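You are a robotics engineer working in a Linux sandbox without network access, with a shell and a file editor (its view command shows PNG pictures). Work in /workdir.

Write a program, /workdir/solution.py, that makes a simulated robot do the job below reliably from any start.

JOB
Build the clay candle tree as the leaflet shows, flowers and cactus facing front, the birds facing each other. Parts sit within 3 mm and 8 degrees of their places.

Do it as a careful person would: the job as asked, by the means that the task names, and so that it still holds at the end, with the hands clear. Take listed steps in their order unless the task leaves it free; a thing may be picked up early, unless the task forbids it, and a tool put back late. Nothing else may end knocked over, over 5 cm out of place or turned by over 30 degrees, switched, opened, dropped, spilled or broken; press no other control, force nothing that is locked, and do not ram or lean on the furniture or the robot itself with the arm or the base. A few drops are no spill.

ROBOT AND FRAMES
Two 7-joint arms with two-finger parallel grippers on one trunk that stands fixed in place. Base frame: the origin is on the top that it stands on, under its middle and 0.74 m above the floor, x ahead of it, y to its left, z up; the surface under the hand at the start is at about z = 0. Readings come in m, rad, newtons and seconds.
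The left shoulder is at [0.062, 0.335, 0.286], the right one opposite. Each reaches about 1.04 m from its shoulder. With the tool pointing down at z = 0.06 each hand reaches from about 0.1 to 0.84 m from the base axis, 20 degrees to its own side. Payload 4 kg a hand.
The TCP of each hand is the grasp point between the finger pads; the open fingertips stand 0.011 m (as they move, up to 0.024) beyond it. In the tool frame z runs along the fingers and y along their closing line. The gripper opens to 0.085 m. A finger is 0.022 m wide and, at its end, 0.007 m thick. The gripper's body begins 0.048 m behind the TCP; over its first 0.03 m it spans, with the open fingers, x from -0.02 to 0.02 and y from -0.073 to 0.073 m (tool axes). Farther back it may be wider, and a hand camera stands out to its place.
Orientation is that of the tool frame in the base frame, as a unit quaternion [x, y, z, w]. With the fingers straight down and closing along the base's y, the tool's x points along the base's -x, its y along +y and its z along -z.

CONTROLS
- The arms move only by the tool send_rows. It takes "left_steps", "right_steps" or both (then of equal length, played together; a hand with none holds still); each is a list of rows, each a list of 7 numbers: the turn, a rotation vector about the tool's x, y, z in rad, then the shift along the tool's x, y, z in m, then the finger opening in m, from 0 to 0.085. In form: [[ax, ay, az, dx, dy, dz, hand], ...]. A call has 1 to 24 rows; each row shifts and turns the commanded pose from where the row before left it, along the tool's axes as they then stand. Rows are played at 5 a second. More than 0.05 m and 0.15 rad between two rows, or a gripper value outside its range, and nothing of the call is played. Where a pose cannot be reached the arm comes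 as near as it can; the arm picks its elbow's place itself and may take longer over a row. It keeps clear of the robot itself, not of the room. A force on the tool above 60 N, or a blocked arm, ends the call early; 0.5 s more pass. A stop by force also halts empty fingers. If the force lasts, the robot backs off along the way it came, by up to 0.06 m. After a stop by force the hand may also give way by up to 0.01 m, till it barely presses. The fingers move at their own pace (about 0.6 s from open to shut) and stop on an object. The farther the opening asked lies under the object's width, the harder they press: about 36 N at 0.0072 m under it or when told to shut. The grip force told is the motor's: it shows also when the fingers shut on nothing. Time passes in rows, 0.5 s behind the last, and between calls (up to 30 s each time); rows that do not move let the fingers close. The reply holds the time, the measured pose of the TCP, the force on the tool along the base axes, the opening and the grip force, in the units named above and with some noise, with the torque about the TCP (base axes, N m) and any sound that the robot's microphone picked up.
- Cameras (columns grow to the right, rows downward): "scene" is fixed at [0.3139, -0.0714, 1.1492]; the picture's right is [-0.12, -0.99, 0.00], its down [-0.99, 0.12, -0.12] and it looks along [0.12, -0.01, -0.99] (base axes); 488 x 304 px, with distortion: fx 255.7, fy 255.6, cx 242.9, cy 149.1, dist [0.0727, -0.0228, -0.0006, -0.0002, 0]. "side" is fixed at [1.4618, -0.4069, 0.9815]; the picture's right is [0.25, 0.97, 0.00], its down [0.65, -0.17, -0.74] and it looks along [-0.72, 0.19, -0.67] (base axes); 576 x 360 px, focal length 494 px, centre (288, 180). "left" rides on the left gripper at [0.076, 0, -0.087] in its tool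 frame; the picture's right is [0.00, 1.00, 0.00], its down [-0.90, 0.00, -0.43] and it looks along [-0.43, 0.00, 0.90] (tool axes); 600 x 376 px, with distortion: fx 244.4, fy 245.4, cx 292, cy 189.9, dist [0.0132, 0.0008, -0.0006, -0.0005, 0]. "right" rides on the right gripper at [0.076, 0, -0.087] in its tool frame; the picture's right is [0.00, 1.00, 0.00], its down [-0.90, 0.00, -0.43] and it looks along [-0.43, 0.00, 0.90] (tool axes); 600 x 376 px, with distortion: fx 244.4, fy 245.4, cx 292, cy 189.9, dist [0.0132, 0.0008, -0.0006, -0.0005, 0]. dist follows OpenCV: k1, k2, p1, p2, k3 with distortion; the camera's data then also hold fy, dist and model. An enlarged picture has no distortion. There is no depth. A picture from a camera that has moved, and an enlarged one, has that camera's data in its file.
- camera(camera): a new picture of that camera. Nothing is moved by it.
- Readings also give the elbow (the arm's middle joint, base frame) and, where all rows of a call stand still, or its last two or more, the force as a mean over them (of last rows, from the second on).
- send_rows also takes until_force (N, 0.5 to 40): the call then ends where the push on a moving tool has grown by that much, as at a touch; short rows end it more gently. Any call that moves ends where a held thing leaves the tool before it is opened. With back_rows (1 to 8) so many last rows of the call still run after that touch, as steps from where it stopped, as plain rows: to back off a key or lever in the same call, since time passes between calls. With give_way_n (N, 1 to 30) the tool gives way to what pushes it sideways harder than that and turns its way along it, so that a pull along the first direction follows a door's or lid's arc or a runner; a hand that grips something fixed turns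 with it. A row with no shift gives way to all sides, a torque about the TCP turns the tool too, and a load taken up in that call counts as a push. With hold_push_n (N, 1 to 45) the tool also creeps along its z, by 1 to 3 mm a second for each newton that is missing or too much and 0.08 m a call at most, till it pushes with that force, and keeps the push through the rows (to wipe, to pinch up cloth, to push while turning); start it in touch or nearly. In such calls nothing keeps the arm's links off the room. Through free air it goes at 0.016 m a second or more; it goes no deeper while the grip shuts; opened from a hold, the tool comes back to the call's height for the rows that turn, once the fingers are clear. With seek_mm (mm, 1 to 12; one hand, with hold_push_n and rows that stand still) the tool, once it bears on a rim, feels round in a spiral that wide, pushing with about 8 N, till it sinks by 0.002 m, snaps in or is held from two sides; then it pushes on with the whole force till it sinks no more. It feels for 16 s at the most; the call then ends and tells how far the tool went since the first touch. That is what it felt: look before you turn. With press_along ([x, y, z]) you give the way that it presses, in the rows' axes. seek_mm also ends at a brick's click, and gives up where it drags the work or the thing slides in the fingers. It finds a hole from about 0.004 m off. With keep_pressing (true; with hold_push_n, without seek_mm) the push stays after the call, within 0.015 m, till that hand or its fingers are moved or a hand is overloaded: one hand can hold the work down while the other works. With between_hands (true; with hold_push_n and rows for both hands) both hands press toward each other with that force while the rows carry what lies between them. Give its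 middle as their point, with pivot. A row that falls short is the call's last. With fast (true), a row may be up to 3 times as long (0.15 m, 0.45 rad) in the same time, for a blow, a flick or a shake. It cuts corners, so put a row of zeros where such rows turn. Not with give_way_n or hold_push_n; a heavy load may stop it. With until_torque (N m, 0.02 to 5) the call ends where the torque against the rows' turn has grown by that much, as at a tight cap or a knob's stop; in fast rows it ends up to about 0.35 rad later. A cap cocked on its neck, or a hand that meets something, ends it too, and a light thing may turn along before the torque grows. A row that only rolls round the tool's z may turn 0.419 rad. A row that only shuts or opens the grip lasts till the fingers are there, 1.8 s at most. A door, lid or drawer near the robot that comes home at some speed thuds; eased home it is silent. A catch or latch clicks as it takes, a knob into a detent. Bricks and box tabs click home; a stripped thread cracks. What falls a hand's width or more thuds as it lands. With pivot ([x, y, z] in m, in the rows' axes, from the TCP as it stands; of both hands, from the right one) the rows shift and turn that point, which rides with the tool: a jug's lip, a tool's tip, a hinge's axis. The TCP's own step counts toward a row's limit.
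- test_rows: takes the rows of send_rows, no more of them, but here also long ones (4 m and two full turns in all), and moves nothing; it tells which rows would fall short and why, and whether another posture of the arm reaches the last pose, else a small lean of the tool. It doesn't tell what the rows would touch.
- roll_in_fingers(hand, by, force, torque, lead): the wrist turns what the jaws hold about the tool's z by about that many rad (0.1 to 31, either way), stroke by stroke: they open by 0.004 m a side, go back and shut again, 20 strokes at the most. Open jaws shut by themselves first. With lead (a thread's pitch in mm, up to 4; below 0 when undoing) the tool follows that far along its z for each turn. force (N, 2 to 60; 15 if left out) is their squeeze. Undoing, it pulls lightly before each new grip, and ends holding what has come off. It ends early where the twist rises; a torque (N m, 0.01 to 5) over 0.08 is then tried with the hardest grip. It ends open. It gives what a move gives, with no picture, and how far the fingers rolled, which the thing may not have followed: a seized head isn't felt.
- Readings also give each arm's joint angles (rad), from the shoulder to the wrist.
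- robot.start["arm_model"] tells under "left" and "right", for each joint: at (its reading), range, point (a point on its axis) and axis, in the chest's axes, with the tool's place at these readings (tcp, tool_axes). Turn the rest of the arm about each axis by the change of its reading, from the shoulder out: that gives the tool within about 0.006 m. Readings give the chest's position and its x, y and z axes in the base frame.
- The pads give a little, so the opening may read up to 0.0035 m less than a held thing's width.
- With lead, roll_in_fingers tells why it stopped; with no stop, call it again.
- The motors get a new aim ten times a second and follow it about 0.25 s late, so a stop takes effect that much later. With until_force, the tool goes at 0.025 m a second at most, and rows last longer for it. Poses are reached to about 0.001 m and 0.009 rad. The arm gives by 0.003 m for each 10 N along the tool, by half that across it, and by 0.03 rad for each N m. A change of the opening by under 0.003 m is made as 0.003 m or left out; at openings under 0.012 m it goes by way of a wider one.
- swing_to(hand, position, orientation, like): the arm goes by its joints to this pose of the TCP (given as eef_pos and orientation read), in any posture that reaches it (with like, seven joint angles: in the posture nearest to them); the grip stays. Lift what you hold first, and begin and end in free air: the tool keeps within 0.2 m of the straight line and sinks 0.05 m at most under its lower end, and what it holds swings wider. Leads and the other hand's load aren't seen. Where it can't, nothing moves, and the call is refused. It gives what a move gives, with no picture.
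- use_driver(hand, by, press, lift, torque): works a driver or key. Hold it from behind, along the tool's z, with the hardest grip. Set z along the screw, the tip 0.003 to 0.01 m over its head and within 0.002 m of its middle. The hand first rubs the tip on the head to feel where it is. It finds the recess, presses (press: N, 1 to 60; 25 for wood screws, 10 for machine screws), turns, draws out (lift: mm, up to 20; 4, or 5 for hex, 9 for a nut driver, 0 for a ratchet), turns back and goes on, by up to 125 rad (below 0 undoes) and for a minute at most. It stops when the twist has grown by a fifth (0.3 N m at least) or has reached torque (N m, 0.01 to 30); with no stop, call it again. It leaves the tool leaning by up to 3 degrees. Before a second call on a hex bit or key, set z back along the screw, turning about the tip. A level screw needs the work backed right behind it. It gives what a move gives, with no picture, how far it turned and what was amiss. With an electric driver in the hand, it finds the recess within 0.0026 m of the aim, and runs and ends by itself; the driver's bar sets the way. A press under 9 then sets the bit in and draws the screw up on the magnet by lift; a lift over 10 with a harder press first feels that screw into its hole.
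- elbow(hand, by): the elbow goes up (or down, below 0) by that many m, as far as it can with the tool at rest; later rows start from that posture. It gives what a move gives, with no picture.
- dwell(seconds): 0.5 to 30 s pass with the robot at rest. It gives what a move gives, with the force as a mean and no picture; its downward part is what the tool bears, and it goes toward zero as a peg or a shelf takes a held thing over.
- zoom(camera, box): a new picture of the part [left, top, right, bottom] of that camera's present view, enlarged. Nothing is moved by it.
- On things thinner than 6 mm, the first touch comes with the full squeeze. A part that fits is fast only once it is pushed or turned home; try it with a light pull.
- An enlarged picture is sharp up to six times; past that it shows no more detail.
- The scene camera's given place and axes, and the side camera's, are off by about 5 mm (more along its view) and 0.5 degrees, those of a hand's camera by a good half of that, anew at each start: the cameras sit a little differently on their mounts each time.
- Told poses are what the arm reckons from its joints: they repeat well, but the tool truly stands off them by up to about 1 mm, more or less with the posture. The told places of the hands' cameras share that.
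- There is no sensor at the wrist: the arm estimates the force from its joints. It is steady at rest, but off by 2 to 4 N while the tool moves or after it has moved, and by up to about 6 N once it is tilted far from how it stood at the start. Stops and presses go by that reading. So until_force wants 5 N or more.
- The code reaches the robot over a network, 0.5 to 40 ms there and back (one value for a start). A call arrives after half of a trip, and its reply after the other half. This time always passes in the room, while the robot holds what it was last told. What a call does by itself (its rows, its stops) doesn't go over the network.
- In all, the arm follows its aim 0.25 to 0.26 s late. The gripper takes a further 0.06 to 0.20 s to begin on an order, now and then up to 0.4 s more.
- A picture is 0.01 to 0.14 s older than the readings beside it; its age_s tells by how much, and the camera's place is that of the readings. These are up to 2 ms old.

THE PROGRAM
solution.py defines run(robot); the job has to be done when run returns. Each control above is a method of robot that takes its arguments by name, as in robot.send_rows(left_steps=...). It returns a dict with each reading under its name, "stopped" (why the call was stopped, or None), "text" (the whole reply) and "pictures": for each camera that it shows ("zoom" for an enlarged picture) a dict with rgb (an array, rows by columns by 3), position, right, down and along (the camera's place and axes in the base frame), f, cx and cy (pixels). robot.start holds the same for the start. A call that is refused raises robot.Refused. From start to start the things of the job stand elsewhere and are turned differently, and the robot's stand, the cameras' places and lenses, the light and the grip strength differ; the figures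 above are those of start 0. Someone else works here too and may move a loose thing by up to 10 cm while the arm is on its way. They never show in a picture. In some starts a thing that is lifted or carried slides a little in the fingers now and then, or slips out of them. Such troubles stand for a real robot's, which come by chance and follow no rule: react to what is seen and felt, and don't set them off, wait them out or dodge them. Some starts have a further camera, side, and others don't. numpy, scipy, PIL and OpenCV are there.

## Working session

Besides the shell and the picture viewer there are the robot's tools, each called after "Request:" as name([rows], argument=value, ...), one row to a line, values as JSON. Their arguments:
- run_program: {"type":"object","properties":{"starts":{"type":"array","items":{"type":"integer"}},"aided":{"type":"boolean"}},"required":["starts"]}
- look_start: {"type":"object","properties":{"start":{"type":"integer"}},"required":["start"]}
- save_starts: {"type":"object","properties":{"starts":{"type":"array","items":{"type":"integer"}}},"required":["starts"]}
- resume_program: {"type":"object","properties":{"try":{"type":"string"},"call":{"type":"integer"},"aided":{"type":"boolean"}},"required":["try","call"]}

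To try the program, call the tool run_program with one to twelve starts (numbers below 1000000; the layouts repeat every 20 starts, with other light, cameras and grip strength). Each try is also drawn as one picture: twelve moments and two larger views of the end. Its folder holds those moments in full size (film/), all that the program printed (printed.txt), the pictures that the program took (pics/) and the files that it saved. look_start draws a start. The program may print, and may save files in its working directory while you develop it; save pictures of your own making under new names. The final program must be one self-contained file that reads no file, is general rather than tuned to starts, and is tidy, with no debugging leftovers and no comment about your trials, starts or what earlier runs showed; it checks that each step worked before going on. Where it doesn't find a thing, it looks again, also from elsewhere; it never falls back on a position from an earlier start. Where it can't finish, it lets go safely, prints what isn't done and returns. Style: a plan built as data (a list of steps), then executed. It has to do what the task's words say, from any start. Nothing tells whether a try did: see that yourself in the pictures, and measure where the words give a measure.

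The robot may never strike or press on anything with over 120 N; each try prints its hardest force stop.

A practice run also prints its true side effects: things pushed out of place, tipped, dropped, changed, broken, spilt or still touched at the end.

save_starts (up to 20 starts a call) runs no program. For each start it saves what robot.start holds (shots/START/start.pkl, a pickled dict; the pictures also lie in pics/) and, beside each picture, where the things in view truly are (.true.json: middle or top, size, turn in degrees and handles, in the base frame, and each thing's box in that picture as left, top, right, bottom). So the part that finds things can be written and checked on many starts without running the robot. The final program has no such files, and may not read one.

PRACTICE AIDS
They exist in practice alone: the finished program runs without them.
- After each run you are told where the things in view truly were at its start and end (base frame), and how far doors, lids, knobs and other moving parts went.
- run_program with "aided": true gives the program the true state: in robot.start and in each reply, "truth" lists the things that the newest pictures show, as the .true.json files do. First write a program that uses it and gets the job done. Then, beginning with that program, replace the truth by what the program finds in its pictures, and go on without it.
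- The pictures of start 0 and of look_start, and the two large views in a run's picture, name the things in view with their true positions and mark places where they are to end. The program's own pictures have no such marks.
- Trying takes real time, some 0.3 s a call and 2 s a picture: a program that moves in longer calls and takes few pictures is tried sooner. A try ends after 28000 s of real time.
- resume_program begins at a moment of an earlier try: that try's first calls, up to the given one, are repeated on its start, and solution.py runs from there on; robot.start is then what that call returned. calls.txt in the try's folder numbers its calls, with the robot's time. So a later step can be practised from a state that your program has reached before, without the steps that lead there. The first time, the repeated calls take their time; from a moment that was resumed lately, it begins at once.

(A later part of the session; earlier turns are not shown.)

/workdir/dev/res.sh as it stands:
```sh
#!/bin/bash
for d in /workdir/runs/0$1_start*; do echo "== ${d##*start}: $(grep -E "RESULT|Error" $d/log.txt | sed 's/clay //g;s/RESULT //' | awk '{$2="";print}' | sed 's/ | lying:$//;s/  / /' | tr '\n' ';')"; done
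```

```bash
cd /workdir; cat src/85_survey.py
```

```text
# ---------------------------------------------------------------- finding and measuring things

GOOD_FIT, LEAST_LIKENESS = 0.45, 0.25
MOST_TURN, MOST_SWAY = 5 * DEG, 1.8 * MM
MOUNT_PLAY = freedom(np.eye(4), (3, 3, 4), (0.4, 0.4, 0.4))


def standing_play(shift, turn, lean=0.1):
    return freedom(np.eye(4), (shift, shift, 0.3), (lean, lean, turn))


def resting_play(kind, frame):
    if lean_of(frame) < UPRIGHT:
        return standing_play(4, 10 * kind.has_front)
    return standing_play(4, 12, 0.7)


def level_with(tool):
    """The tool's turn as it would be without its lean."""
    return pointing_down(np.arctan2(tool[1, 1], tool[0, 1]), 0)


class Surveyor:
    """Keeps the knowledge of the world true with the hands' cameras."""

    def __init__(self, body):
        self.body, self.world, self.arms = body, body.world, body.arms

    def inspect(self, camera):
        """Takes a wide look, and closer ones at all that is coloured and not yet well known."""
        view = self.body.wide(camera)
        if self.world.unexplored > LOOSE_HEIGHT:
            self.world.find_furniture(view)
        self.world.notice(view)
        spots = self.world.unexplained(view)
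        for _ in range(3):
            if not len(spots) or self.world.complete():
                break
            pixels = view.project(spots)
            together = (np.abs(pixels[:, None] - pixels) < view.size / 8).all(2)
            chosen = together[together.sum(1).argmax()]
            self.world.notice(self.body.enlarged(camera, spots[chosen], 3))
            spots = spots[~chosen]
        return view

    def explore(self, point, distance, arms, *aim):
        """Inspects a place from a new side; the result is the wide view, if an arm got there."""
        arm = self.body.look_at(point, distance, arms, *aim)
        return arm and self.inspect(arm.side)

    def search(self, kind, near=(), count=1):
        """Looks round, from ever new places, till so many loose parts of this kind are known."""
        sweep = [apply(self.world.table, (x, y, 0)) for y in (-0.15, 0.1) for x in (0, 0.35, -0.35)]
        places, followed = [(point, 0.42) for point in [*near, *sweep]], [UP]
        while len(self.world.loose(kind)) < count:
            if not places or len(followed) > 10:
                self.world.upset = True
                raise Setback(f"no {kind.name} is to be seen")
            view = self.explore(*places.pop(0), self.arms)
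            for spot in self.world.unexplained(view, [kind.colour])[:2] if view else []:
                if np.linalg.norm(followed - spot, axis=1).min() > 0.08:
                    followed.append(spot)
                    places.insert(0, (spot, 0.28))

    def look_for_missed(self):
        """Looks over the parts that are in doubt on the tree, and for those that have gone astray."""
        self.review()
        while self.world.missed:
            part = self.world.missed.pop()
            place = part.middle() * (1, 1, 0)
            self.search(part.kind, [place, place], self.world.unbuilt(part.kind))

    def calibrate(self, arm):
        """Learns how an arm's camera sits from its finger pads and from several views of the foot."""
        self.search(FOOT)
        foot = max(self.world.loose(FOOT), key=lambda part: part.worth)
        foot_views, pad_views, openings = [], [], []
        for distance, tilt, aside in ((0.36, 10, -0.55), (0.36, 10, 0.55), (0.3, 35, 0)):
            if self.explore(foot.middle() - UP * 0.03, distance, [arm], tilt, aside):
                foot_views.append(self.body.enlarged(arm.side, foot.points()))
                pad_views.append(self.body.enlarged(arm.side, corners_of(arm.hand()[:2])))
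                openings.append(arm.opening / MM)
                pad_views[-1].frame, pad_views[-1].robot = arm.mount, hand_solids(openings[-1])[2:]
        if len(foot_views) < 2:
            raise Setback("the foot cannot be looked at")
        first = refine(pad_views, pads(np.mean(openings), BLACK), np.eye(4), FIXED, (), (6, 3, 1.5, 1), MOUNT_PLAY)
        if first.agreement < GOOD_FIT:
            first = Fit(None, 0, 0, np.eye(4), MOUNT_PLAY)
        views, frame = [view.moved(first.mount) for view in foot_views], foot.pose
        for reaches in ((14, 7, 3), (7, 3, 1.5, 1)):
            fit = refine(views, FOOT.solids, flattened(frame), standing_play(12, 3),
                         self.world.around(foot), reaches, first.mount_free)
            frame = keyed_turn([view.moved(fit.mount) for view in views], FOOT, fit.pose)
        if fit.agreement < GOOD_FIT:
            foot.worth = 0
            raise Setback("the foot could not be measured")
        foot.pose, foot.worth = fit.pose, 1
        arm.mount, arm.calibrated = arm.mount @ first.mount @ fit.mount, True

    def get_ready(self):
        """Learns the furniture, the cameras' mounts and the foot."""
        if self.world.unexplored > LOOSE_HEIGHT:
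            for camera in ("scene", "left", "right"):
                self.world.find_furniture(self.body.wide(camera, self.body.robot.start["pictures"][camera]))
            self.explore(apply(self.world.table, (0, 0.1, 0)), 0.5, self.arms)
            self.world.find_furniture(self.body.wide("scene"))
            self.world.unexplored = LOOSE_HEIGHT
        for arm in sorted(self.arms, key=lambda arm: gap_between(arm.tool, self.world.table)[0]):
            if not arm.calibrated:
                self.calibrate(arm)
        foot = max(self.world.loose(FOOT), key=lambda part: part.worth)
        foot.base = self.world.built["foot"] = foot

    def measure(self, part, views, play, reaches=(4, 2, 1), borne=()):
        """Fits a part, with those `borne` by it, to the views, and tells whether that went well."""
        solids = part.kind.solids + [s for other in borne for s in turned(other.solids(), inverse(part.pose))]
        fit = refine(views, solids, part.pose, play, self.world.around(part, *borne), reaches)
        if fit.agreement > GOOD_FIT:
            self.world.move(part, fit.pose)
        return fit.agreement > GOOD_FIT

    def measure_foot(self, views, *play):
        """Measures the foot with what is on its pins or, if that does not show, the tree as a whole."""
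        foot = self.world.built["foot"]
        self.world.move(foot, flattened(foot.pose))
        whole = [part for part in self.world.built.values() if part is not foot]
        on_pins = [part for part in whole if part.base is foot and part.step.place[2] == DISC_TOP]
        return any(self.measure(foot, views, *play, borne=borne) for borne in (on_pins, whole))

    def measure_seated(self, part, views, play, reaches=(4, 2, 1)):
        """Measures a built part, which may be off its seat by `play` (mm, lean and turn in degrees)."""
        shift, lean, turn = play
        self.world.reseat(part)
        free = freedom(part.pose, [shift] * 3, (lean, lean, turn * part.kind.has_front))
        return self.measure(part, views, free, reaches)

    def measure_tree(self, views, base):
        """Measures the foot and then, one by one, the parts from there up to `base`."""
        if base.kind is not FOOT:
            self.measure_tree(views, base.base)
            self.measure_seated(base, views, (0.3, 0.3, 1.5))
        elif not self.measure_foot(views, standing_play(2, 0.5)):
            self.world.tree_astray = True
            raise Setback("the tree is not where it was")

    def find_tree(self):
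        foot = self.world.built["foot"]
        arm = self.body.look_at(foot.middle() - UP * 0.05, 0.45, [arm for arm in self.arms if not arm.load])
        if arm:
            self.world.follow_tree(self.body.wide(arm.side))
            view = self.body.enlarged(arm.side, foot.points(), 2)
            self.world.tree_astray = not self.measure_foot([view], standing_play(12, 4), (14, 7, 3, 1.5))
        if self.world.tree_astray:
            raise Setback("the tree is not to be found")

    def relocate(self, arm, part):
        """Measures a part from close by, before it is taken."""
        kind = part.kind
        self.world.notice(self.body.wide(arm.side))
        if part in self.world.parts and part.kind is kind:
            view = self.body.enlarged(arm.side, part.points(), 4)
            frames = [part.pose] + (self.world.other_rests(view, part) if self.world.upset else [])
            fit = max((refine([view], kind.solids, frame, resting_play(kind, frame), self.world.around(part),
                              (6, 3, 1.5)) for frame in frames), key=lambda fit: (fit.agreement - GOOD_FIT) * fit.length)
            if fit.agreement > GOOD_FIT:
                part.pose = kind.nearest_alike(fit.pose, part.pose)
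                if len(kind.keys) and part.upright():
                    part.pose = keyed_turn([view], kind, part.pose)
                    self.measure(part, [view], standing_play(1, 3), (1, 0.7))
                part.worth = FULL_WORTH
                return
        if part.kind is kind:
            self.world.miss(part)
        raise Setback(f"the {kind.name} is not where it was")

    def note_load(self, arm, part):
        """Measures how a part sits between the fingers that have just closed on it, if it does."""
        view = self.body.enlarged(arm.side, part.points())
        play = (freedom(level_with(arm.tool), (0.3, 1.5, 0.3), (0, 0, 8 * bool(part.kind.symmetry)))
                if part.upright() else freedom(np.eye(4), (2, 2, 1), (4, 4, 8)))
        fits = self.measure(part, [view], play, (3, 1.5, 0.8))
        arm.in_hand, arm.as_taken = inverse(arm.tool) @ part.pose, (view, arm.tool, part.pose)
        return fits

    def check_load(self, arm):
        """Follows how the held part has slid in the fingers, and tells whether it could."""
        part, (before, tool, frame) = arm.load, arm.as_taken
        centre = apply(frame, UP * apply(inverse(frame), tool[:3, 3])[2])
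        free = np.r_[freedom(level_with(tool), (1.2, 0.4, 4), (0.7, 4, 0)),
                     freedom(frame, (0, 0, 0), (0, 0, 7 * bool(part.kind.symmetry)))]
        now = self.body.enlarged(arm.side, part.points())
        twist, alike = slide_between(before, now, turned(part.kind.solids, frame), centre, free)
        if alike > LEAST_LIKENESS:
            arm.in_hand = inverse(tool) @ nudged(pose(centre), twist) @ shifted(frame, -centre)
            part.pose = arm.tool @ arm.in_hand
        return alike > LEAST_LIKENESS

    def past_load(self, arm, points):
        """An enlarged picture in which the held part counts as a piece of the robot."""
        view = self.body.enlarged(arm.side, points)
        view.robot += arm.carried()
        return view

    def bough_yields(self, arm):
        """Whether the load presses the long bough down, which has some play on the rod."""
        bough, place = self.world.built["long bough"], arm.load.pose[:3, 3]
        borne = self.world.borne_by(bough)
        view = self.past_load(arm, bough.points()[np.linalg.norm(bough.points() - place, axis=1) < 0.09])
        solids = turned([s for part in [bough] + borne for s in part.solids()], inverse(bough.pose))
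        fit = refine([view], solids, bough.pose, freedom(bough.pose, [0.3] * 3, (0.5, 3, 0.7)),
                     self.world.around(bough, *borne), (8, 4, 2, 1))
        return fit.agreement < GOOD_FIT or place[2] - apply(fit.pose @ inverse(bough.pose), place)[2] > 3.5 * MM

    def judge(self, part, view):
        """Lifts the doubt on a built part as far as a view shows it on its seat."""
        if self.measure_seated(part, [view], (0.6, 1.5, 5), (4, 2, 1.2)):
            sway = gap_between(part.pose, self.world.straightening(part) @ part.pose)[0]
            askew = part.kind not in BOUGHS and abs(self.world.off_turn(part)) > MOST_TURN
            part.state = min(part.state, CROOKED if askew or sway > MOST_SWAY else RIGHT)

    def review(self):
        """Looks at the built parts in doubt from several sides, till each is seen to sit right.

        Those that are never seen on their seats count as missed.
        """
        built = list(self.world.built.values())
        parts = [part for part in built if part.state == DOUBTFUL]
        for tilt in (35, 25, 15, 5):
            parts = [part for part in parts if part.state != RIGHT]
            if not parts:
                return
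            middle = np.concatenate([part.points() for part in parts]).mean(0)
            arm = self.body.look_at(middle, 0.3, self.arms, tilt)
            if arm:
                view = self.body.enlarged(arm.side, np.concatenate([part.points() for part in built]))
                self.measure_tree([view], self.world.built["foot"])
                for bough in [part for part in built if part.kind in BOUGHS and part not in parts]:
                    self.measure_seated(bough, [view], (0.3, 0.3, 1.5))
                for part in parts:
                    close = len(parts) < 5 and part.kind not in BOUGHS
                    self.judge(part, self.body.enlarged(arm.side, part.points(), 4) if close else view)
        for part in parts:
            if part.state == DOUBTFUL and part in self.world.parts:
                self.world.upset = True
                self.world.miss(part)
```

```bash
cd /workdir; cat src/90_builder.py
```

```text
# ---------------------------------------------------------------- building

HOVER, DROP, SIDESTEP = 4 * MM, 0.3 * MM, 0.06
TRIES, ADJUSTMENTS, MOVES_ASIDE = 9, 2, 3

# Where a part is tried in turn if it does not go on: ahead and across (mm), and turned (degrees).
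PIN_PROBES = [(0, 0, 0), (1.8, 0, 0), (-1.8, 0, 0), (1, 1.6, 0), (-1, -1.6, 0), (-1, 1.6, 0), (1, -1.6, 0)]
ROD_PROBES = [(0, 0, 0), (0, 0, 5), (0, 0, -5), (1.5, 0, 10), (-1.5, 0, -10)]


class Builder:
    """Works through the plan."""

    def __init__(self, robot):
        self.body = Body(robot)
        self.eyes = Surveyor(self.body)
        self.world, self.arms = self.body.world, self.body.arms

    # ------------------------------------------------------------ taking

    def site_of(self, part, frame, most=None):
        """The site of a part that is to be taken: in its best grip and from above, if that leaves room."""
        choices = ([holds_of(part.kind, grip) for grip in range(len(part.kind.grips))]
                   if lean_of(frame) < UPRIGHT else side_holds(part.kind, frame) or [[]])
        for holds, sidestep in itertools.product(choices[:most], (0, SIDESTEP)):
            site = Site(self.world, part, frame, holds, self.arms, sidestep=sidestep)
            if best_ways(site):
                break
        return site

    def hemmed_in(self, part, frame):
        """Whether the growing tree will leave little room to take a part from this pose."""
        if lean_of(frame) > UPRIGHT or gap_between(frame, self.world.built["foot"].pose)[0] > 0.26:
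            return False
        turn = max(number for number, step in enumerate(PLAN) if step.kind is part.kind)
        site = Site(self.world.grown(PLAN[:turn]), part, frame, holds_of(part.kind), self.arms)
        ways = best_ways(site)
        return not ways or site.room(ways[0]) < FINGER_ROOM + 2 * MM

    def approach(self, part, *goal):
        """Brings an open hand over a part, in a hold that also suits the site of its `goal`."""
        arm = ways = None
        for _ in range(5):
            if not ways:
                site = self.site_of(part, part.pose)
                ways = best_ways(site, *goal)
            if not ways:
                raise Setback(f"there is no way to take the {part.kind.name}")
            way, opening = ways[0], (ways[0].hold.width + OPENING_PLAY) * MM
            if way.arm is arm and effort(arm.joints, way.posture) < 0.4:
                self.body.grip(arm, opening)
                self.body.settle(arm, way.top)
                return way
            arm = way.arm
            self.body.grip(arm, min(opening, arm.asked))
            self.body.travel(arm, *[way.posture for way in ways])
            self.body.grip(arm, opening)
            self.eyes.relocate(arm, part)
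            still = np.less(gap_between(site.frame, part.pose), (4 * MM, 6 * DEG)).all()
            ways = still and best_ways(Site(self.world, part, part.pose, [way.hold], [arm], 0, site.sidestep), *goal)
        raise Setback(f"the {part.kind.name} does not keep still")

    def pinch(self, part, *goal):
        """Closes a hand on a part and returns its arm."""
        way = self.approach(part, *goal)
        arm = way.arm
        arm.width, arm.clear_height = way.hold.width, arm.aim[2, 3]
        stopped = self.body.straight(arm, way.porch, until_force=8)
        if not stopped and gap_between(way.porch, way.tool)[0] > MM:
            arm.porch, stopped = way.porch, self.body.straight(arm, way.tool, until_force=8)
        if not stopped and gap_between(arm.tool, way.tool)[0] < 4 * MM:
            self.body.grip(arm, 0)
            if abs(arm.opening - arm.width * MM) < 4 * MM and self.eyes.note_load(arm, part):
                return arm
        arm.shunned.append(way.posture)
        self.let_go(arm, arm.width)
        raise Setback(f"the fingers did not get hold of the {part.kind.name}")

    def pick(self, part, *goal):
        arm = self.pinch(part, *goal)
        arm.load = part
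        self.body.rise(arm)
        return arm

    def let_go(self, arm, width):
        arm.load = None
        self.body.grip(arm, (width + OPENING_PLAY) * MM)
        self.body.rise(arm)

    # ------------------------------------------------------------ setting down

    def bring(self, arm, frame, turns, width, depth=0.0):
        """Takes the load to high over a pose, in one of these turns, however it slides on the way.

        The result tells whether it is still known how the load sits in the fingers.
        """
        for _ in range(3):
            planned = arm.in_hand
            ways = best_ways(Site(self.world, arm.load, frame, holds_now(arm, turns, [width]), [arm], depth))
            if not ways:
                raise Setback(f"there is no way to set the {arm.load.kind.name} down")
            self.body.travel(arm, ways[0].posture)
            known = self.eyes.check_load(arm)
            if np.less(gap_between(planned, arm.in_hand), (2.5 * MM, 4 * DEG)).all():
                break
        arm.clear_height = arm.aim[2, 3]
        return known

    def suits(self, part, frame, goal):
        """Whether a part that is left in this pose can be taken on from there."""
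        if lean_of(frame) > UPRIGHT:
            return best_ways(self.site_of(part, frame, 1))
        return not self.hemmed_in(part, flattened(frame)) and best_ways(self.site_of(part, flattened(frame)), *goal)

    def put_down(self, arm, *goal):
        """Sets the load on a free part of the table, so that it can be taken from there to `goal`."""
        part, holds = arm.load, holds_now(arm, [0], range(arm.width, 73, 7))
        rests = rests_in(part.kind, inverse(arm.in_hand), arm.width)
        for frame in (frame for _, rest in rests for frame in stands_for(self.world, arm, rest)[:20]):
            ways = best_ways(Site(self.world, part, frame, holds, [arm]))
            if ways and not arm.mistrust(ways[0].posture) and self.suits(part, frame, goal):
                break
        else:
            raise Setback(f"there is no place for the {part.kind.name}")
        width = ways[0].hold.width
        self.bring(arm, frame, [0], width)
        self.world.notice(self.body.wide(arm.side))
        others = Obstacles(self.world, [other.points() for other in self.world.parts if other is not part])
        if others.room(apply(frame, part.kind.points), 0.01).min() < 0.01:
            raise Setback("the place is taken")
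        tool = frame @ inverse(arm.in_hand)
        self.body.settle(arm, raised(tool, arm.clear_height - tool[2, 3]))
        self.body.straight(arm, tool, 4 * MM, until_force=7)
        self.let_go(arm, width)
        part.pose, part.worth = flattened(part.pose) if part.upright() else part.pose, 0
        self.eyes.relocate(arm, part)

    def over_seat(self, arm, height, probe=(0, 0, 0)):
        """The pose of the tool that holds the load so high over its seat."""
        part, (*aside, turn) = arm.load, probe
        frame = part.kind.nearest_alike(self.world.seat(part.step), part.pose) @ pose(UP * height, UP * turn * DEG)
        return shifted(frame @ inverse(arm.in_hand), level_with(arm.tool)[:3, :2] @ aside * MM)

    def lower(self, arm, probe):
        """Lowers the load onto its seat, and tells whether it got there.

        Far out on the long bough it may press only lightly, or the tree would tip.
        """
        part, depth = arm.load, arm.load.step.depth * MM
        seat = self.world.seat(part.step)
        far_out = np.linalg.norm((seat - self.world.built["foot"].pose)[:2, 3]) > 0.12
        height = depth
        for _ in range(5):
            entering = depth - height < 0.02 < depth - 0.01
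            goal = self.over_seat(arm, depth - 0.024 if entering else DROP, probe)
            stride = 1.5 * MM if depth - height < 0.02 else 4 * MM
            stopped = self.body.straight(arm, goal, stride, until_force=5 if far_out else 8)
            before, height = height, apply(inverse(seat), part.pose[:3, 3])[2]
            if height < 4 * MM:
                return not (far_out and self.eyes.bough_yields(arm))
            if stopped and (height > depth - 6 * MM or before - height < 2.5 * MM):
                break
        return False

    def seat_load(self, arm):
        """Measures the tree and the load against each other, and sets the load on its seat."""
        part, step = arm.load, arm.load.step
        base, depth = self.world.built[step.base], step.depth * MM
        overview = self.eyes.past_load(arm, np.r_[base.points(), self.world.built["foot"].points()])
        self.eyes.measure_tree([overview], base)
        self.world.notice(overview)
        for probe in ROD_PROBES if depth > 0.02 else PIN_PROBES:
            self.body.settle(arm, self.over_seat(arm, depth + HOVER))
            if not self.eyes.check_load(arm):
                break
            near = base.points()[np.linalg.norm(base.points() - part.pose[:3, 3], axis=1) < 0.04]
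            self.eyes.measure_tree([overview, self.eyes.past_load(arm, np.r_[part.points(), near])], base)
            self.body.settle(arm, self.over_seat(arm, depth + HOVER / 2, probe))
            if self.lower(arm, probe):
                self.eyes.check_load(arm)
                return
            self.body.straight(arm, self.over_seat(arm, depth + HOVER, probe))
        raise Setback(f"the {part.kind.name} does not go on")

    def leave_straight(self, arm, part):
        """Leads a seated part, and with it the bough under it, to where it belongs, and lets go."""
        change = self.world.straightening(part)
        if gap_between(part.pose, change @ part.pose)[0] < 0.7 * MM:
            change = np.eye(4)
        frame = change @ part.pose @ yawed(-self.world.off_turn(part))
        if not np.less(gap_between(part.pose, frame), (0.7 * MM, 1.5 * DEG)).all():
            self.body.straight(arm, frame @ inverse(part.pose) @ arm.aim, 2 * MM, until_force=8)
            self.world.move(part.base, change @ part.base.pose)
            self.world.move(part, frame)
        self.let_go(arm, arm.width)
        part.state = DOUBTFUL
        self.eyes.judge(part, self.body.enlarged(arm.side, part.points(), 4))
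        part.state = RIGHT if part.state == RIGHT else DOUBTFUL

    def place(self, arm, step):
        part, symmetry = arm.load, step.kind.symmetry
        turns = range(0, 360, 360 // symmetry if symmetry else 15)
        part.step = step
        if not self.bring(arm, self.world.seat(step), turns, arm.width, step.depth * MM):
            raise Setback(f"the {part.kind.name} has shifted too far in the fingers")
        try:
            self.seat_load(arm)
        except Setback:
            if arm.load is None:  # it has slipped out right over its seat, and may well be on it
                self.world.parts.append(self.world.missed.pop())
                self.world.build_in(part, step)
            raise
        arm.load = None
        self.world.build_in(part, step)
        self.leave_straight(arm, part)

    # ------------------------------------------------------------ the work

    def add(self, step):
        """Builds a step's part in; or first stands one up anew, if none can go straight there."""
        self.eyes.search(step.kind)
        seat = self.world.seat(step)
        parts = sorted(self.world.loose(step.kind), key=lambda part: gap_between(part.pose, seat)[0])
        options = []
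        for part in parts:
            site = self.site_of(part, part.pose)
            goal = Site(self.world, part, seat, holds_of(step.kind), self.arms, step.depth * MM)
            if part.upright() and best_ways(site, goal):
                return self.place(self.pick(part, goal), step)
            options.append((part, site, goal))
        for part, site, goal in options:
            if best_ways(site) and best_ways(goal):
                return self.put_down(self.pick(part), goal)
        return self.make_room(part, part.pose if best_ways(goal) else seat, part)

    def make_room(self, part, frame, kept=None):
        """Moves away the loose part, other than `kept`, that stands nearest to a pose of this one."""
        own = cKDTree(apply(frame, part.kind.points))
        gaps = {other: own.query(other.points())[0].min() for other in self.world.loose() if other is not kept}
        for other in sorted(gaps, key=gaps.get):
            if gaps[other] < 0.06 and best_ways(self.site_of(other, other.pose)):
                return self.put_down(self.pick(other))
        self.eyes.explore(part.middle(), 0.28, self.arms)
        raise Setback(f"there is no room to move the {part.kind.name}")

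    def in_the_way(self):
        """The parts to be moved before the long bough goes on, as they could hardly be taken later."""
        later = {step.kind for step in PLAN if step.base != "foot" or step.place[2] > TRUNK_TOP}
        return [part for part in self.world.loose() if "long bough" not in self.world.built
                and part.kind in later and part.worth > GOOD_WORTH and self.hemmed_in(part, part.pose)]

    def adjust(self, step):
        part = self.world.built[step.name]
        self.leave_straight(self.pinch(part), part)
        self.world.doubt_all()

    def clear_up(self):
        """Deals with all that an earlier setback has left behind."""
        for arm in self.arms:
            self.body.rise(arm)
        if self.world.tree_astray:
            self.eyes.find_tree()
        for arm in self.arms:
            if arm.load:
                self.put_down(arm)
        self.eyes.look_for_missed()

    def attempt(self, action, *arguments):
        """Carries out an action and tells whether it went without a setback."""
        try:
            action(*arguments)
        except (Setback, self.body.robot.Refused) as setback:
            print(f"setback: {setback}")
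            return False
        return True

    def work(self):
        """Takes the first step that is not done, again and again, and at last looks over the whole tree."""
        tries, adjusted, reviewed = Counter(), Counter(), False
        if not any(self.attempt(self.eyes.get_ready) for _ in range(TRIES)):
            return
        while any(self.attempt(self.clear_up) for _ in range(TRIES)):
            built = self.world.built
            step = next((step for step in PLAN if step.name not in built
                         or built[step.name].state == CROOKED and adjusted[step.name] < ADJUSTMENTS), None)
            if step is None and reviewed or step and tries[step.name] == TRIES:
                return
            part = next((part for part in self.in_the_way() if tries[part] < MOVES_ASIDE), None)
            if step is None:
                self.world.doubt_all()
                reviewed = True
            elif part:
                tries[part] += 1
                self.attempt(self.make_room, part, part.pose)
            elif step.name in built:
                adjusted[step.name] += 1
                self.attempt(self.adjust, step)
            else:
                tries[step.name] += 1
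                if self.attempt(self.add, step):
                    self.body.forgive()

    def withdraw(self):
        for arm in self.arms:
            self.body.rise(arm)
            if arm.load:
                self.put_down(arm)
            if self.world.built:
                self.body.park(arm, 0.05, np.array([part.middle() for part in self.world.built.values()]))


def run(robot):
    builder = Builder(robot)
    builder.work()
    builder.attempt(builder.withdraw)
    built = builder.world.built
    undone = [step.name for step in PLAN if step.name not in built or built[step.name].state != RIGHT]
    print("not done: " + ", ".join(undone) if undone else "the candle tree is built")
```

```bash
cd /workdir; dev/res.sh 19; cat dev/right.py; echo; cat dev/hooks.py
```

```text
== 21: 56 long bough ok;74 tall bead ok;117 bird ok | lying: bird:134;153 short bead ok 90 | lying: bird:134;194 pineapple ok 85 | lying: bird:134;227 cactus STUCK;
== 22: 70 long bough ok;77 short bough ok;118 short bead ok 90;137 cup ok | lying: candle cup:41;155 tall bead ok | lying: candle cup:41;177 cactus ok | lying: candle cup:41;241 yellow flower ok 99 98 | lying: candle cup:41;281 pink flower ok 99 | lying: candle cup:41;321 pineapple ok 85 | lying: candle cup:41;362 candle ok 90 | lying: candle cup:41;382 bird ok | lying: candle cup:41;
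== 23: 146 bird FAIL 93! 93! 93 93 93! 93! | lying: bird:93;231 pink flower ok pineapple85! bird93! bird93! bird93;277 cup ok 117;317 short bead ok 90;357 tall bead ok 90!;381 long bough ok;439 candle ok 90 90;462 cactus ok;500 pineapple ok 85;544 yellow flower ok 99;581 short bough ok cup117;
== 24: 114 candle ok 90! 90 90!;174 bird ok 93 93;231 yellow flower ok 99 99;271 pineapple ok 85;331 pink flower ok 99 98;376 cup ok 117;396 tall bead ok;411 short bead ok;491 cactus ok short bead90 100! short bead90! pineapple85! 100;511 short bough ok;531 long bough ok;
== 26: 115 short bead ok cup117 90;133 long bough ok;190 candle ok 90 90!;209 short bough ok;248 pineapple ok 85;296 bird ok 93! 93! 93! | lying: bird:93;336 tall bead ok 90! | lying: bird:93;407 yellow flower ok 99! 99! 99! 99! | lying: yellow flower:78 bird:93;495 cup FAIL 117! 117! 117! 117! 117! 117! | lying: yellow flower:78 bird:93 candle cup:118;563 pink flower ok yellow flower99! 99! 99 | lying: yellow flower:78 bird:93 candle cup:118;603 cactus ok 100! | lying: yellow flower:78 bird:93 candle cup:118;
== 27: 84 tall bead ok 90 | lying: tall bead:180;105 short bough ok | lying: tall bead:180;124 long bough ok | lying: tall bead:180;163 candle ok 90 | lying: tall bead:180;228 pink flower ok 99 98 | lying: tall bead:180;293 yellow flower ok 99 98 | lying: tall bead:180;335 short bead ok 90 | lying: tall bead:180;375 pineapple ok 85 | lying: tall bead:180;448 cup ok 117 119 | lying: tall bead:180;470 bird ok | lying: tall bead:180;535 cactus ok 100 100 | lying: tall bead:180;
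def _work(self):
    if not any(self.attempt(self.eyes.get_ready) for _ in range(TRIES)):
        return
    w, rng = self.world, np.random.default_rng(int(abs(self.body.robot.start["pictures"]["scene"]["position"][0]) * 1e6))
    kinds = [k for k in KIT if k is not FOOT and (not _KINDS or k.name in _KINDS)]

    def drop(kind):
        self.eyes.search(kind)
        part = next((p for p in w.loose(kind) if p.upright() and best_ways(self.site_of(p, p.pose))), None)
        if not part:
            raise Setback("none to take")
        arm = self.pick(part)
        for frame in [f for f in stands_for(w, arm, np.eye(4)) if w.over_table(f[:3, 3], 0.17)][:80]:
            frame = raised(frame, rng.uniform(0.1, 0.115)) @ pose(turn=(rng.choice([-1, 1]) * rng.uniform(0.6, 0.9), 0, 0))
            q = arm.reach([frame @ inverse(arm.in_hand)])
            if np.isfinite(q[0, 0]) and arm.strain(q)[0] < 1 and Obstacles.of(w, arm, False).allow(arm, q)[0]:
                break
        else:
            return self.put_down(arm)
        self.body.travel(arm, q[0])
        self.body.straight(arm, raised(arm.aim, rng.uniform(0.025, 0.06) - apply(arm.tool, arm.cloud())[:, 2].min()))
        arm.clear_height = 0.14
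        _log("NOTE DROP", kind.name, _f(arm.load.pose[:3, 3] / MM, 0))
        self.body.robot.send_rows(**{arm.side + "_steps": [[0] * 6 + [arm.width * MM + 0.012]] * 3})
        self.body.follow(arm, [arm.aim])

    def right(part):
        if not best_ways(self.site_of(part, part.pose)):
            return self.make_room(part, part.pose, part)
        self.put_down(self.pick(part))

    given_up = []
    for i in rng.permutation(len(kinds))[:_NK]:
        kind = kinds[i]
        _log("STEP", kind.name, "cpu %.0f" % (_time.process_time() - _T0))
        self.attempt(drop, kind)
        story = []
        for n in range(6):
            any(self.attempt(self.clear_up) for _ in range(3))
            if any(a.load for a in self.arms):
                _log("RESULT", kind.name, "STUCK", *story)
                return
            lying = [p for p in w.loose() if not p.upright() and not any(np.linalg.norm(p.middle() - g) < 0.02 for g in given_up)]
            if not lying:
                break
            story.append("%s%.0f" % ("" if lying[0].kind is kind else lying[0].kind.name, lean_of(lying[0].pose) / DEG))
            story[-1] += "" if self.attempt(right, lying[0]) else "!"
        given_up += [p.middle() for p in lying]
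        self.body.wide("scene")
        _log("RESULT", kind.name, "FAIL" if lying else "ok", *story, "| lying:", *[f"{t['name']}:{t['tilt']}" for t in _ST["truth"] if t["tilt"] > 20])
        self.body.forgive()
Builder.work = _work



# ================= development instrumentation (not part of the final program)
import time as _time, pickle as _pickle, traceback as _tb
_FITS = []
_ST = {"n": 0, "t": 0.0, "pics": 0, "truth": None}
_T0 = _time.process_time()


def _f(x, d=1):
    return np.array2string(np.round(np.asarray(x, float), d), separator=",", suppress_small=True, max_line_width=300).replace(" ", "")


def _log(*a):
    line = f"{_ST['n']:4d} {_ST['t']:6.1f} " + " ".join(str(x) for x in a)
    with open("log.txt", "a") as f:
        f.write(line + "\n")


def _d(a, b):
    c = inverse(a) @ b
    return _f(c[:3, 3] / MM) + _f(turn_vector(c) / DEG)


def _events(old, new):
    if len(old) != len(new) or [t["name"] for t in old] != [t["name"] for t in new]:
        return
    loads = [a.load.middle() for a in _ST.get("arms", []) if a.load]
    for a, b in zip(old, new):
        d = np.linalg.norm(np.subtract(a["centre"], b["centre"]))
        if (d > 0.004 or abs(a["tilt"] - b["tilt"]) > 5) and not any(np.linalg.norm(m - a["centre"]) < 0.012 for m in loads):
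            _log("EVENT", a["name"], _f(np.multiply(a["centre"], 1000), 0), "->", _f(np.multiply(b["centre"], 1000), 0), "yaw", a["yaw"], b["yaw"], "tilt", b["tilt"])


def _true(part):
    pts = part.kind.points
    mid = apply(part.pose, (pts.min(0) + pts.max(0)) / 2 * (part.kind is BIRD, 0, 0) + UP * _HEIGHT.get(part.kind, part.kind.height) / 2)
    t = min(_ST["truth"] or [{"centre": (9, 9, 9)}], key=lambda t: np.linalg.norm(t["centre"] - mid))
    if np.linalg.norm(t["centre"] - mid) > 0.015:
        return "-"
    sym = part.kind.symmetry
    return _f((t["centre"] - mid) / MM) + (" yaw %.1f" % wrap(t["yaw"] - yaw_of(part.pose) / DEG, 360 / sym) if sym else "") + f" tilt {t['tilt']}"


_HEIGHT = {}


class _Proxy:
    def __init__(self, robot):
        self._r, self.start, self.Refused, self.replies = robot, robot.start, robot.Refused, []

    def __getattr__(self, name):
        def call(**kw):
            try:
                r = getattr(self._r, name)(**kw)
            except self.Refused as e:
                _log("REFUSED", name, str(e)[:200])
                self.replies.append((name, kw, str(e)))
                raise
            _ST["n"] += 1
            _ST["t"] = r.get("t", _ST["t"])
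            if r.get("truth"):
                _events(_ST["truth"] or [], r["truth"])
                _ST["truth"] = r["truth"]
            self.replies.append((name, kw, {k: v for k, v in r.items() if k != "pictures"}))
            if r.get("stopped"):
                _log("STOPPED", name, r["stopped"])
            return r
        return call


def _wrap(cls, name, after=None, before=None):
    old = getattr(cls, name)

    def new(self, *a, **k):
        keep = before(self, *a, **k) if before else None
        out = old(self, *a, **k)
        if after:
            after(self, keep, out, *a, **k)
        return out
    setattr(cls, name, new)


def _overlay(view, solids, others, name):
    im = np.ascontiguousarray(view.rgb[..., ::-1].astype(np.uint8))
    e = outline(view, solids, others)
    if e:
        im[:] = (255 * (im / 255.0) ** 0.6).astype(np.uint8)
        px = view.project(e.points)
        sc = view.focal / np.median(view.local(e.points)[:, 2]) * MM
        off, plain = find_edges(view, e, px, max(2, int(sc)), int(2.5 + 0.4 * sc))
        for (x, y), o, p in zip(px.astype(int), off, plain):
            im[max(y, 0), max(x, 0)] = (0, 255, 255) if p > 0.3 and abs(o) < np.hypot(1, 0.5 * sc) else (0, 0, 255) if p > 0.3 else (255, 0, 0)
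    cv2.imwrite(name, im, [cv2.IMWRITE_JPEG_QUALITY, 92])


_refine = refine


def refine(views, solids, guess, free, others=(), reaches=(4, 2, 1), mount_free=np.zeros((0, 6)), **k):
    fit = _refine(views, solids, guess, free, others, reaches, mount_free, **k)
    name = next((kind.name for kind in KIT if kind.solids[0] is solids[0]), "?")
    _log("  fit", name, len(views), "agree %.2f" % fit.agreement, "moved", _d(guess, fit.pose),
         "at", _f(fit.pose[:3, 3] / MM), "yaw %.1f lean %.1f" % (yaw_of(fit.pose) / DEG, lean_of(fit.pose) / DEG),
         *(["mount", _d(np.eye(4), fit.mount)] if len(mount_free) else []))
    _FITS.append((_ST["n"], name, [(v.frame, v.focal, v.centre, v.size, v.grey, [tuple(s) for s in v.robot], getattr(v, "call", None)) for v in views], [tuple(s) for s in solids], guess, free, [tuple(s) for s in others], reaches, fit.pose, fit.agreement))
    if views:
        _overlay(views[-1].moved(fit.mount), turned(solids, fit.pose), others, _ST.get("dir", "") + f"ov_{_ST['n']:04d}_{name.replace(' ', '_')}.jpg")
    return fit


_wrap(Body, "straight", lambda s, k, out, arm, tool, *a, **kw: _log("  straight", arm.side[0], "%.1f" % (k / MM), "err", _f((arm.tool - tool)[:3, 3] / MM), _f(turn_vector(arm.tool @ inverse(tool)) / DEG), "F", _f(arm.force), kw or ""),
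      lambda s, arm, tool, *a, **kw: gap_between(arm.tool, tool)[0])
_wrap(Body, "view_of", lambda s, k, out, *a: setattr(out, "call", _ST["n"]))
_wrap(Body, "grip", lambda s, k, out, arm, o: _log("  grip", arm.side[0], o, "->", arm.opening, "drift", _d(k, arm.tool)), lambda s, arm, o: arm.tool)
_wrap(Body, "swing", lambda s, k, out, arm, goal: _log("  swing", arm.side[0], _f(goal, 2), "off %.2f" % np.abs(goal - arm.joints).max(), _f(arm.tool[:3, 3] / MM, 0)))
def _desc(p):
    return f"{p.kind.name.replace(' ', '_')}{_f(p.pose[:2, 3] / MM, 0).replace('.', '')}{p.worth:.2f}" + ("L" if lean_of(p.pose) > 0.3 else "")


def _noticed(s, k, out, *a, **kw):
    old = {p: (kind, at, d) for p, kind, at, d in k}
    news = ["-" + d for p, (_, _, d) in old.items() if p not in s.parts]
    news += [("~" if p in old else "+") + _desc(p) for p in s.parts if p not in old or old[p][0] is not p.kind or np.linalg.norm(old[p][1] - p.pose[:3, 3]) > 0.012]
    if news:
        _log("  notice", *news)


_wrap(World, "notice", _noticed, lambda s, *a, **kw: [(p, p.kind, p.pose[:3, 3].copy(), _desc(p)) for p in s.parts])
_wrap(Surveyor, "get_ready", lambda s, k, out: _log("READY", len(s.world.parts), *sorted(map(_desc, s.world.parts))))
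_wrap(World, "find_furniture", lambda s, k, out, *a: _log("  furniture", _f(s.table[:2, 3] / MM, 0), "%.0f" % (yaw_of(s.table) / DEG), _f(s.leaflet[:2, 3] / MM, 0), "%.0f" % (yaw_of(s.leaflet) / DEG)))
_wrap(Builder, "add", before=lambda s, step: _log("STEP", step.name, "cpu %.0f" % (_time.process_time() - _T0)))
_wrap(Builder, "make_room", before=lambda s, part, f, *k: _log("NOTE make_room", _desc(part), len(k)))
_wrap(Builder, "adjust", before=lambda s, step: _log("NOTE adjust", step.name))
_wrap(Builder, "put_down", before=lambda s, arm, *g: _log("NOTE put_down", arm.load.kind.name, len(g)))
_wrap(Surveyor, "review", before=lambda s: (lambda d: d and _log("NOTE review", *(d if len(d) < 3 else [len(d)])))([p.step.name for p in s.world.built.values() if p.state == DOUBTFUL]))
_wrap(Surveyor, "judge", lambda s, k, out, part, view: _log("  judge", part.step.name, part.state, _d(part.kind.nearest_alike(s.world.seat(part.step), part.pose), part.pose), "sway %.1f" % (gap_between(part.pose, s.world.straightening(part) @ part.pose)[0] / MM), "true", _true(part)))
_wrap(Surveyor, "bough_yields", lambda s, k, out, arm: out and _log("NOTE bough yields"))
_wrap(World, "miss", before=lambda s, part: _log("NOTE miss", _desc(part)))
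_wrap(Surveyor, "calibrate", lambda s, k, out, arm: _log("CALIBRATED", arm.side, _d(k, arm.mount), _f(arm.mount[:3, 3] / MM)), lambda s, arm: arm.mount)
_wrap(Surveyor, "check_load", lambda s, k, out, arm, *a: _log("  in hand", _f(arm.in_hand[:3, 3] / MM), "change", _d(k, arm.in_hand), "true", _true(arm.load), "foot", _true(s.world.built["foot"]), "alike %.2f" % _ST["alike"]), lambda s, arm, *a: arm.in_hand)
_wrap(Builder, "place", lambda s, k, out, arm, step, *a: _log("PLACED", step.name, "true", _true(s.world.built[step.name]), "base", _true(s.world.built[step.base])))
_wrap(Builder, "lower", lambda s, k, out, arm, probe: _log("  lowered", out, probe, "height %.1f" % (apply(inverse(s.world.seat(arm.load.step)), arm.load.pose[:3, 3])[2] / MM)))
_slide_between = slide_between


def slide_between(*a):
    out = _slide_between(*a)
    _ST["alike"] = out[1]
    return out


_wrap(Body, "__init__", lambda s, *a: _ST.update(arms=s.arms))
_init = Setback.__init__


def _setback(self, *a):
    _log("SETBACK", *a)
    _init(self, *a)


Setback.__init__ = _setback
_run = run


def run(robot):
    proxy = _Proxy(robot)
    try:
        _run(proxy)
    except Exception:
        _log(_tb.format_exc())
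        print(_tb.format_exc()[-1500:])
    else:
        print(" " * 3000)
    _log("END cpu %.0f" % (_time.process_time() - _T0))
    _pickle.dump(_FITS, open("fits.pkl", "wb"))
    _pickle.dump(proxy.replies, open("replies.pkl", "wb"))
    _pickle.dump({k: v for k, v in robot.start.items() if k != "pictures"}, open("start.pkl", "wb"))


def _dump_state(body):
    w = body.world
    parts = list(w.parts) + [p for p in w.missed if p not in w.parts]
    def num(p): return None if p is None else parts.index(p) if p in parts else None
    def view(v): return (v.frame, v.focal, v.centre, v.size, v.rgb.astype(np.uint8), v.grey, [tuple(s) for s in v.robot])
    arms = []
    for a in body.arms:
        d = dict(a.__dict__); d["load"] = num(a.load)
        d["as_taken"] = a.as_taken and a.load and (view(a.as_taken[0]), *a.as_taken[1:])
        arms.append(d)
    return dict(parts=[(p.kind.name, p.pose, p.worth, num(p.base), p.step and p.step.name, p.state) for p in parts], n=len(w.parts),
                built={k: num(p) for k, p in w.built.items()}, missed=[num(p) for p in w.missed], arms=arms,
                world={k: getattr(w, k) for k in ("table", "leaflet", "upset", "tree_astray", "unexplored")},
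                lenses={k: (v.frame, v.focal, v.centre, v.size, v.grey) for k, v in body.lenses.items()})


def _load_state(body, s):
    kinds, steps, w = {k.name: k for k in KIT}, {t.name: t for t in PLAN}, body.world
    parts = [Part(kinds[k], f, worth) for k, f, worth, *_ in s["parts"]]
    for p, (_, _, _, base, step, state) in zip(parts, s["parts"]):
        p.base, p.step, p.state = None if base is None else parts[base], steps.get(step), state
    w.parts, w.built, w.missed = parts[:s["n"]], {k: parts[n] for k, n in s["built"].items()}, [parts[n] for n in s["missed"]]
    w.__dict__.update(s["world"])
    for a, d in zip(body.arms, s["arms"]):
        a.__dict__.update(d)
        a.shunned, a.looks = list(a.shunned), list(a.looks)
        a.load = None if d["load"] is None else parts[d["load"]]
        if d["as_taken"]:
            (fr, fo, c, sz, rgb, g, rob), *rest = d["as_taken"]
            a.as_taken = (View(fr, fo, c, sz, rgb.astype(np.float32), g, [Solid(*q) for q in rob]), *rest)
    for k, (fr, fo, c, sz, g) in s["lenses"].items():
        body.lenses[k] = View(fr, fo, c, sz, None, g)


_wrap(Body, "__init__", lambda s, *a: _ST.update(body=s))
_wrap(Setback, "__init__", lambda s, *a: _pickle.dump(_dump_state(_ST["body"]), open(f"state_{_ST['n']}.pkl", "wb")))
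_wrap(Builder, "put_down", before=lambda s, *a: _pickle.dump(_dump_state(_ST["body"]), open(f"state_{_ST['n']}_put.pkl", "wb")))
```

```bash
cd /workdir; for s in 21 22 23 24 26 27; do echo "== $s"; grep -E "SETBACK|Traceback|Error" runs/019_start$s/log.txt | cut -c1-110 | head -24; tail -2 runs/019_start$s/printed.txt | cut -c1-200; done
```

```text
== 21
  52   85.7 SETBACK the part slipped out
  70  116.8 SETBACK the part slipped out
  88  146.8 SETBACK the part slipped out
 116  209.8 SETBACK no bird is to be seen
 130  234.5 SETBACK the part slipped out
 167  297.3 SETBACK the part slipped out
 215  390.3 SETBACK the place is taken
 223  400.9 SETBACK the place is taken
 227  408.4 SETBACK the place is taken
 229  415.3 SETBACK the part slipped out
not done: cactus, left pineapple, right pineapple, long bough, left yellow flower, right yellow flower, left pink flower, right pink flower, tall bead, short bough, short bead, left bird, right bird, 
                                                                                                                                                                                                        
== 22
  63  116.4 SETBACK the part slipped out
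  73  136.8 SETBACK the short bough is not where it was
  92  172.9 SETBACK the part slipped out
 133  241.6 SETBACK the part slipped out
 151  273.3 SETBACK the part slipped out
 170  315.4 SETBACK the part slipped out
 194  369.3 SETBACK the part slipped out
 257  488.7 SETBACK the part slipped out
 296  558.1 SETBACK the part slipped out
 336  628.5 SETBACK the part slipped out
 377  713.1 SETBACK the part slipped out
not done: cactus, left pineapple, right pineapple, long bough, left yellow flower, right yellow flower, left pink flower, right pink flower, tall bead, short bough, short bead, left bird, right bird, 
                                                                                                                                                                                                        
== 23
  51   83.8 SETBACK the part slipped out
  64  106.6 SETBACK the fingers did not get hold of the bird
  79  137.2 SETBACK the part slipped out
 131  231.2 SETBACK the fingers did not get hold of the bird
 145  257.5 SETBACK the fingers did not get hold of the bird
 178  318.3 SETBACK the pineapple is not where it was
 200  373.9 SETBACK the bird is not where it was
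 210  397.7 SETBACK the fingers did not get hold of the bird
 246  473.3 SETBACK the part slipped out
 294  556.3 SETBACK the part slipped out
 331  613.3 SETBACK the part slipped out
 344  634.7 SETBACK there is no free way
 377  738.4 SETBACK the part slipped out
 395  774.1 SETBACK the part slipped out
 454  880.9 SETBACK the part slipped out
 476  929.0 SETBACK the part slipped out
 516 1000.4 SETBACK the part slipped out
 559 1095.3 SETBACK the part slipped out
not done: cactus, left pineapple, right pineapple, long bough, left yellow flower, right yellow flower, left pink flower, right pink flower, tall bead, short bough, short bead, left bird, right bird, 
                                                                                                                                                                                                        
== 24
  54   89.4 SETBACK the part slipped out
  71  127.3 SETBACK the candle is not where it was
 102  184.3 SETBACK there is no free way
 131  270.8 SETBACK the part slipped out
 189  376.1 SETBACK the part slipped out
 247  489.8 SETBACK the part slipped out
 286  562.1 SETBACK the part slipped out
 346  660.9 SETBACK the part slipped out
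 392  762.6 SETBACK the part slipped out
 409  801.0 SETBACK the part slipped out
 430  851.3 SETBACK the part slipped out
 461  923.7 SETBACK the cactus is not where it was
 465  930.4 SETBACK the short bead is not where it was
 469  942.6 SETBACK the pineapple is not where it was
 507 1020.1 SETBACK the part slipped out
not done: cactus, left pineapple, right pineapple, long bough, left yellow flower, right yellow flower, left pink flower, right pink flower, tall bead, short bough, short bead, left bird, right bird, 
                                                                                                                                                                                                        
== 26
  65  103.0 SETBACK the part slipped out
 129  215.7 SETBACK the part slipped out
 147  250.5 SETBACK the part slipped out
 179  299.6 SETBACK there is no free way
 205  377.7 SETBACK the part slipped out
 223  411.5 SETBACK the part slipped out
 263  486.8 SETBACK the part slipped out
 284  524.4 SETBACK the fingers did not get hold of the bird
 287  529.6 SETBACK the bird is not where it was
 295  551.7 SETBACK there is no way to take the bird
 311  588.5 SETBACK the part slipped out
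 325  617.4 SETBACK there is no free way
 325  617.4 SETBACK there is no free way
 356  721.7 SETBACK the part slipped out
 364  739.1 SETBACK the yellow flower is not where it was
 379  786.0 SETBACK the yellow flower is not where it was
 393  844.5 SETBACK the yellow flower is not where it was
 403  871.2 SETBACK the yellow flower is not where it was
 423  909.8 SETBACK the part slipped out
 439  940.1 SETBACK the cup is not where it was
 449  957.6 SETBACK the cup is not where it was
 462  983.9 SETBACK the cup is not where it was
 473 1010.8 SETBACK the cup is not where it was
 483 1031.6 SETBACK the cup is not where it was
not done: cactus, left pineapple, right pineapple, long bough, left yellow flower, right yellow flower, left pink flower, right pink flower, tall bead, short bough, short bead, left bird, right bird, 
                                                                                                                                                                                                        
== 27
  57   95.1 SETBACK the part slipped out
  98  188.6 SETBACK the part slipped out
 138  262.1 SETBACK the part slipped out
 179  342.4 SETBACK the part slipped out
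 248  506.4 SETBACK the part slipped out
 307  623.3 SETBACK the part slipped out
 350  692.0 SETBACK the part slipped out
 390  775.8 SETBACK the part slipped out
 466  954.9 SETBACK the part slipped out
 484  986.8 SETBACK the part slipped out
not done: cactus, left pineapple, right pineapple, long bough, left yellow flower, right yellow flower, left pink flower, right pink flower, tall bead, short bough, short bead, left bird, right bird, 
                                                                                                                                                                                                        
```

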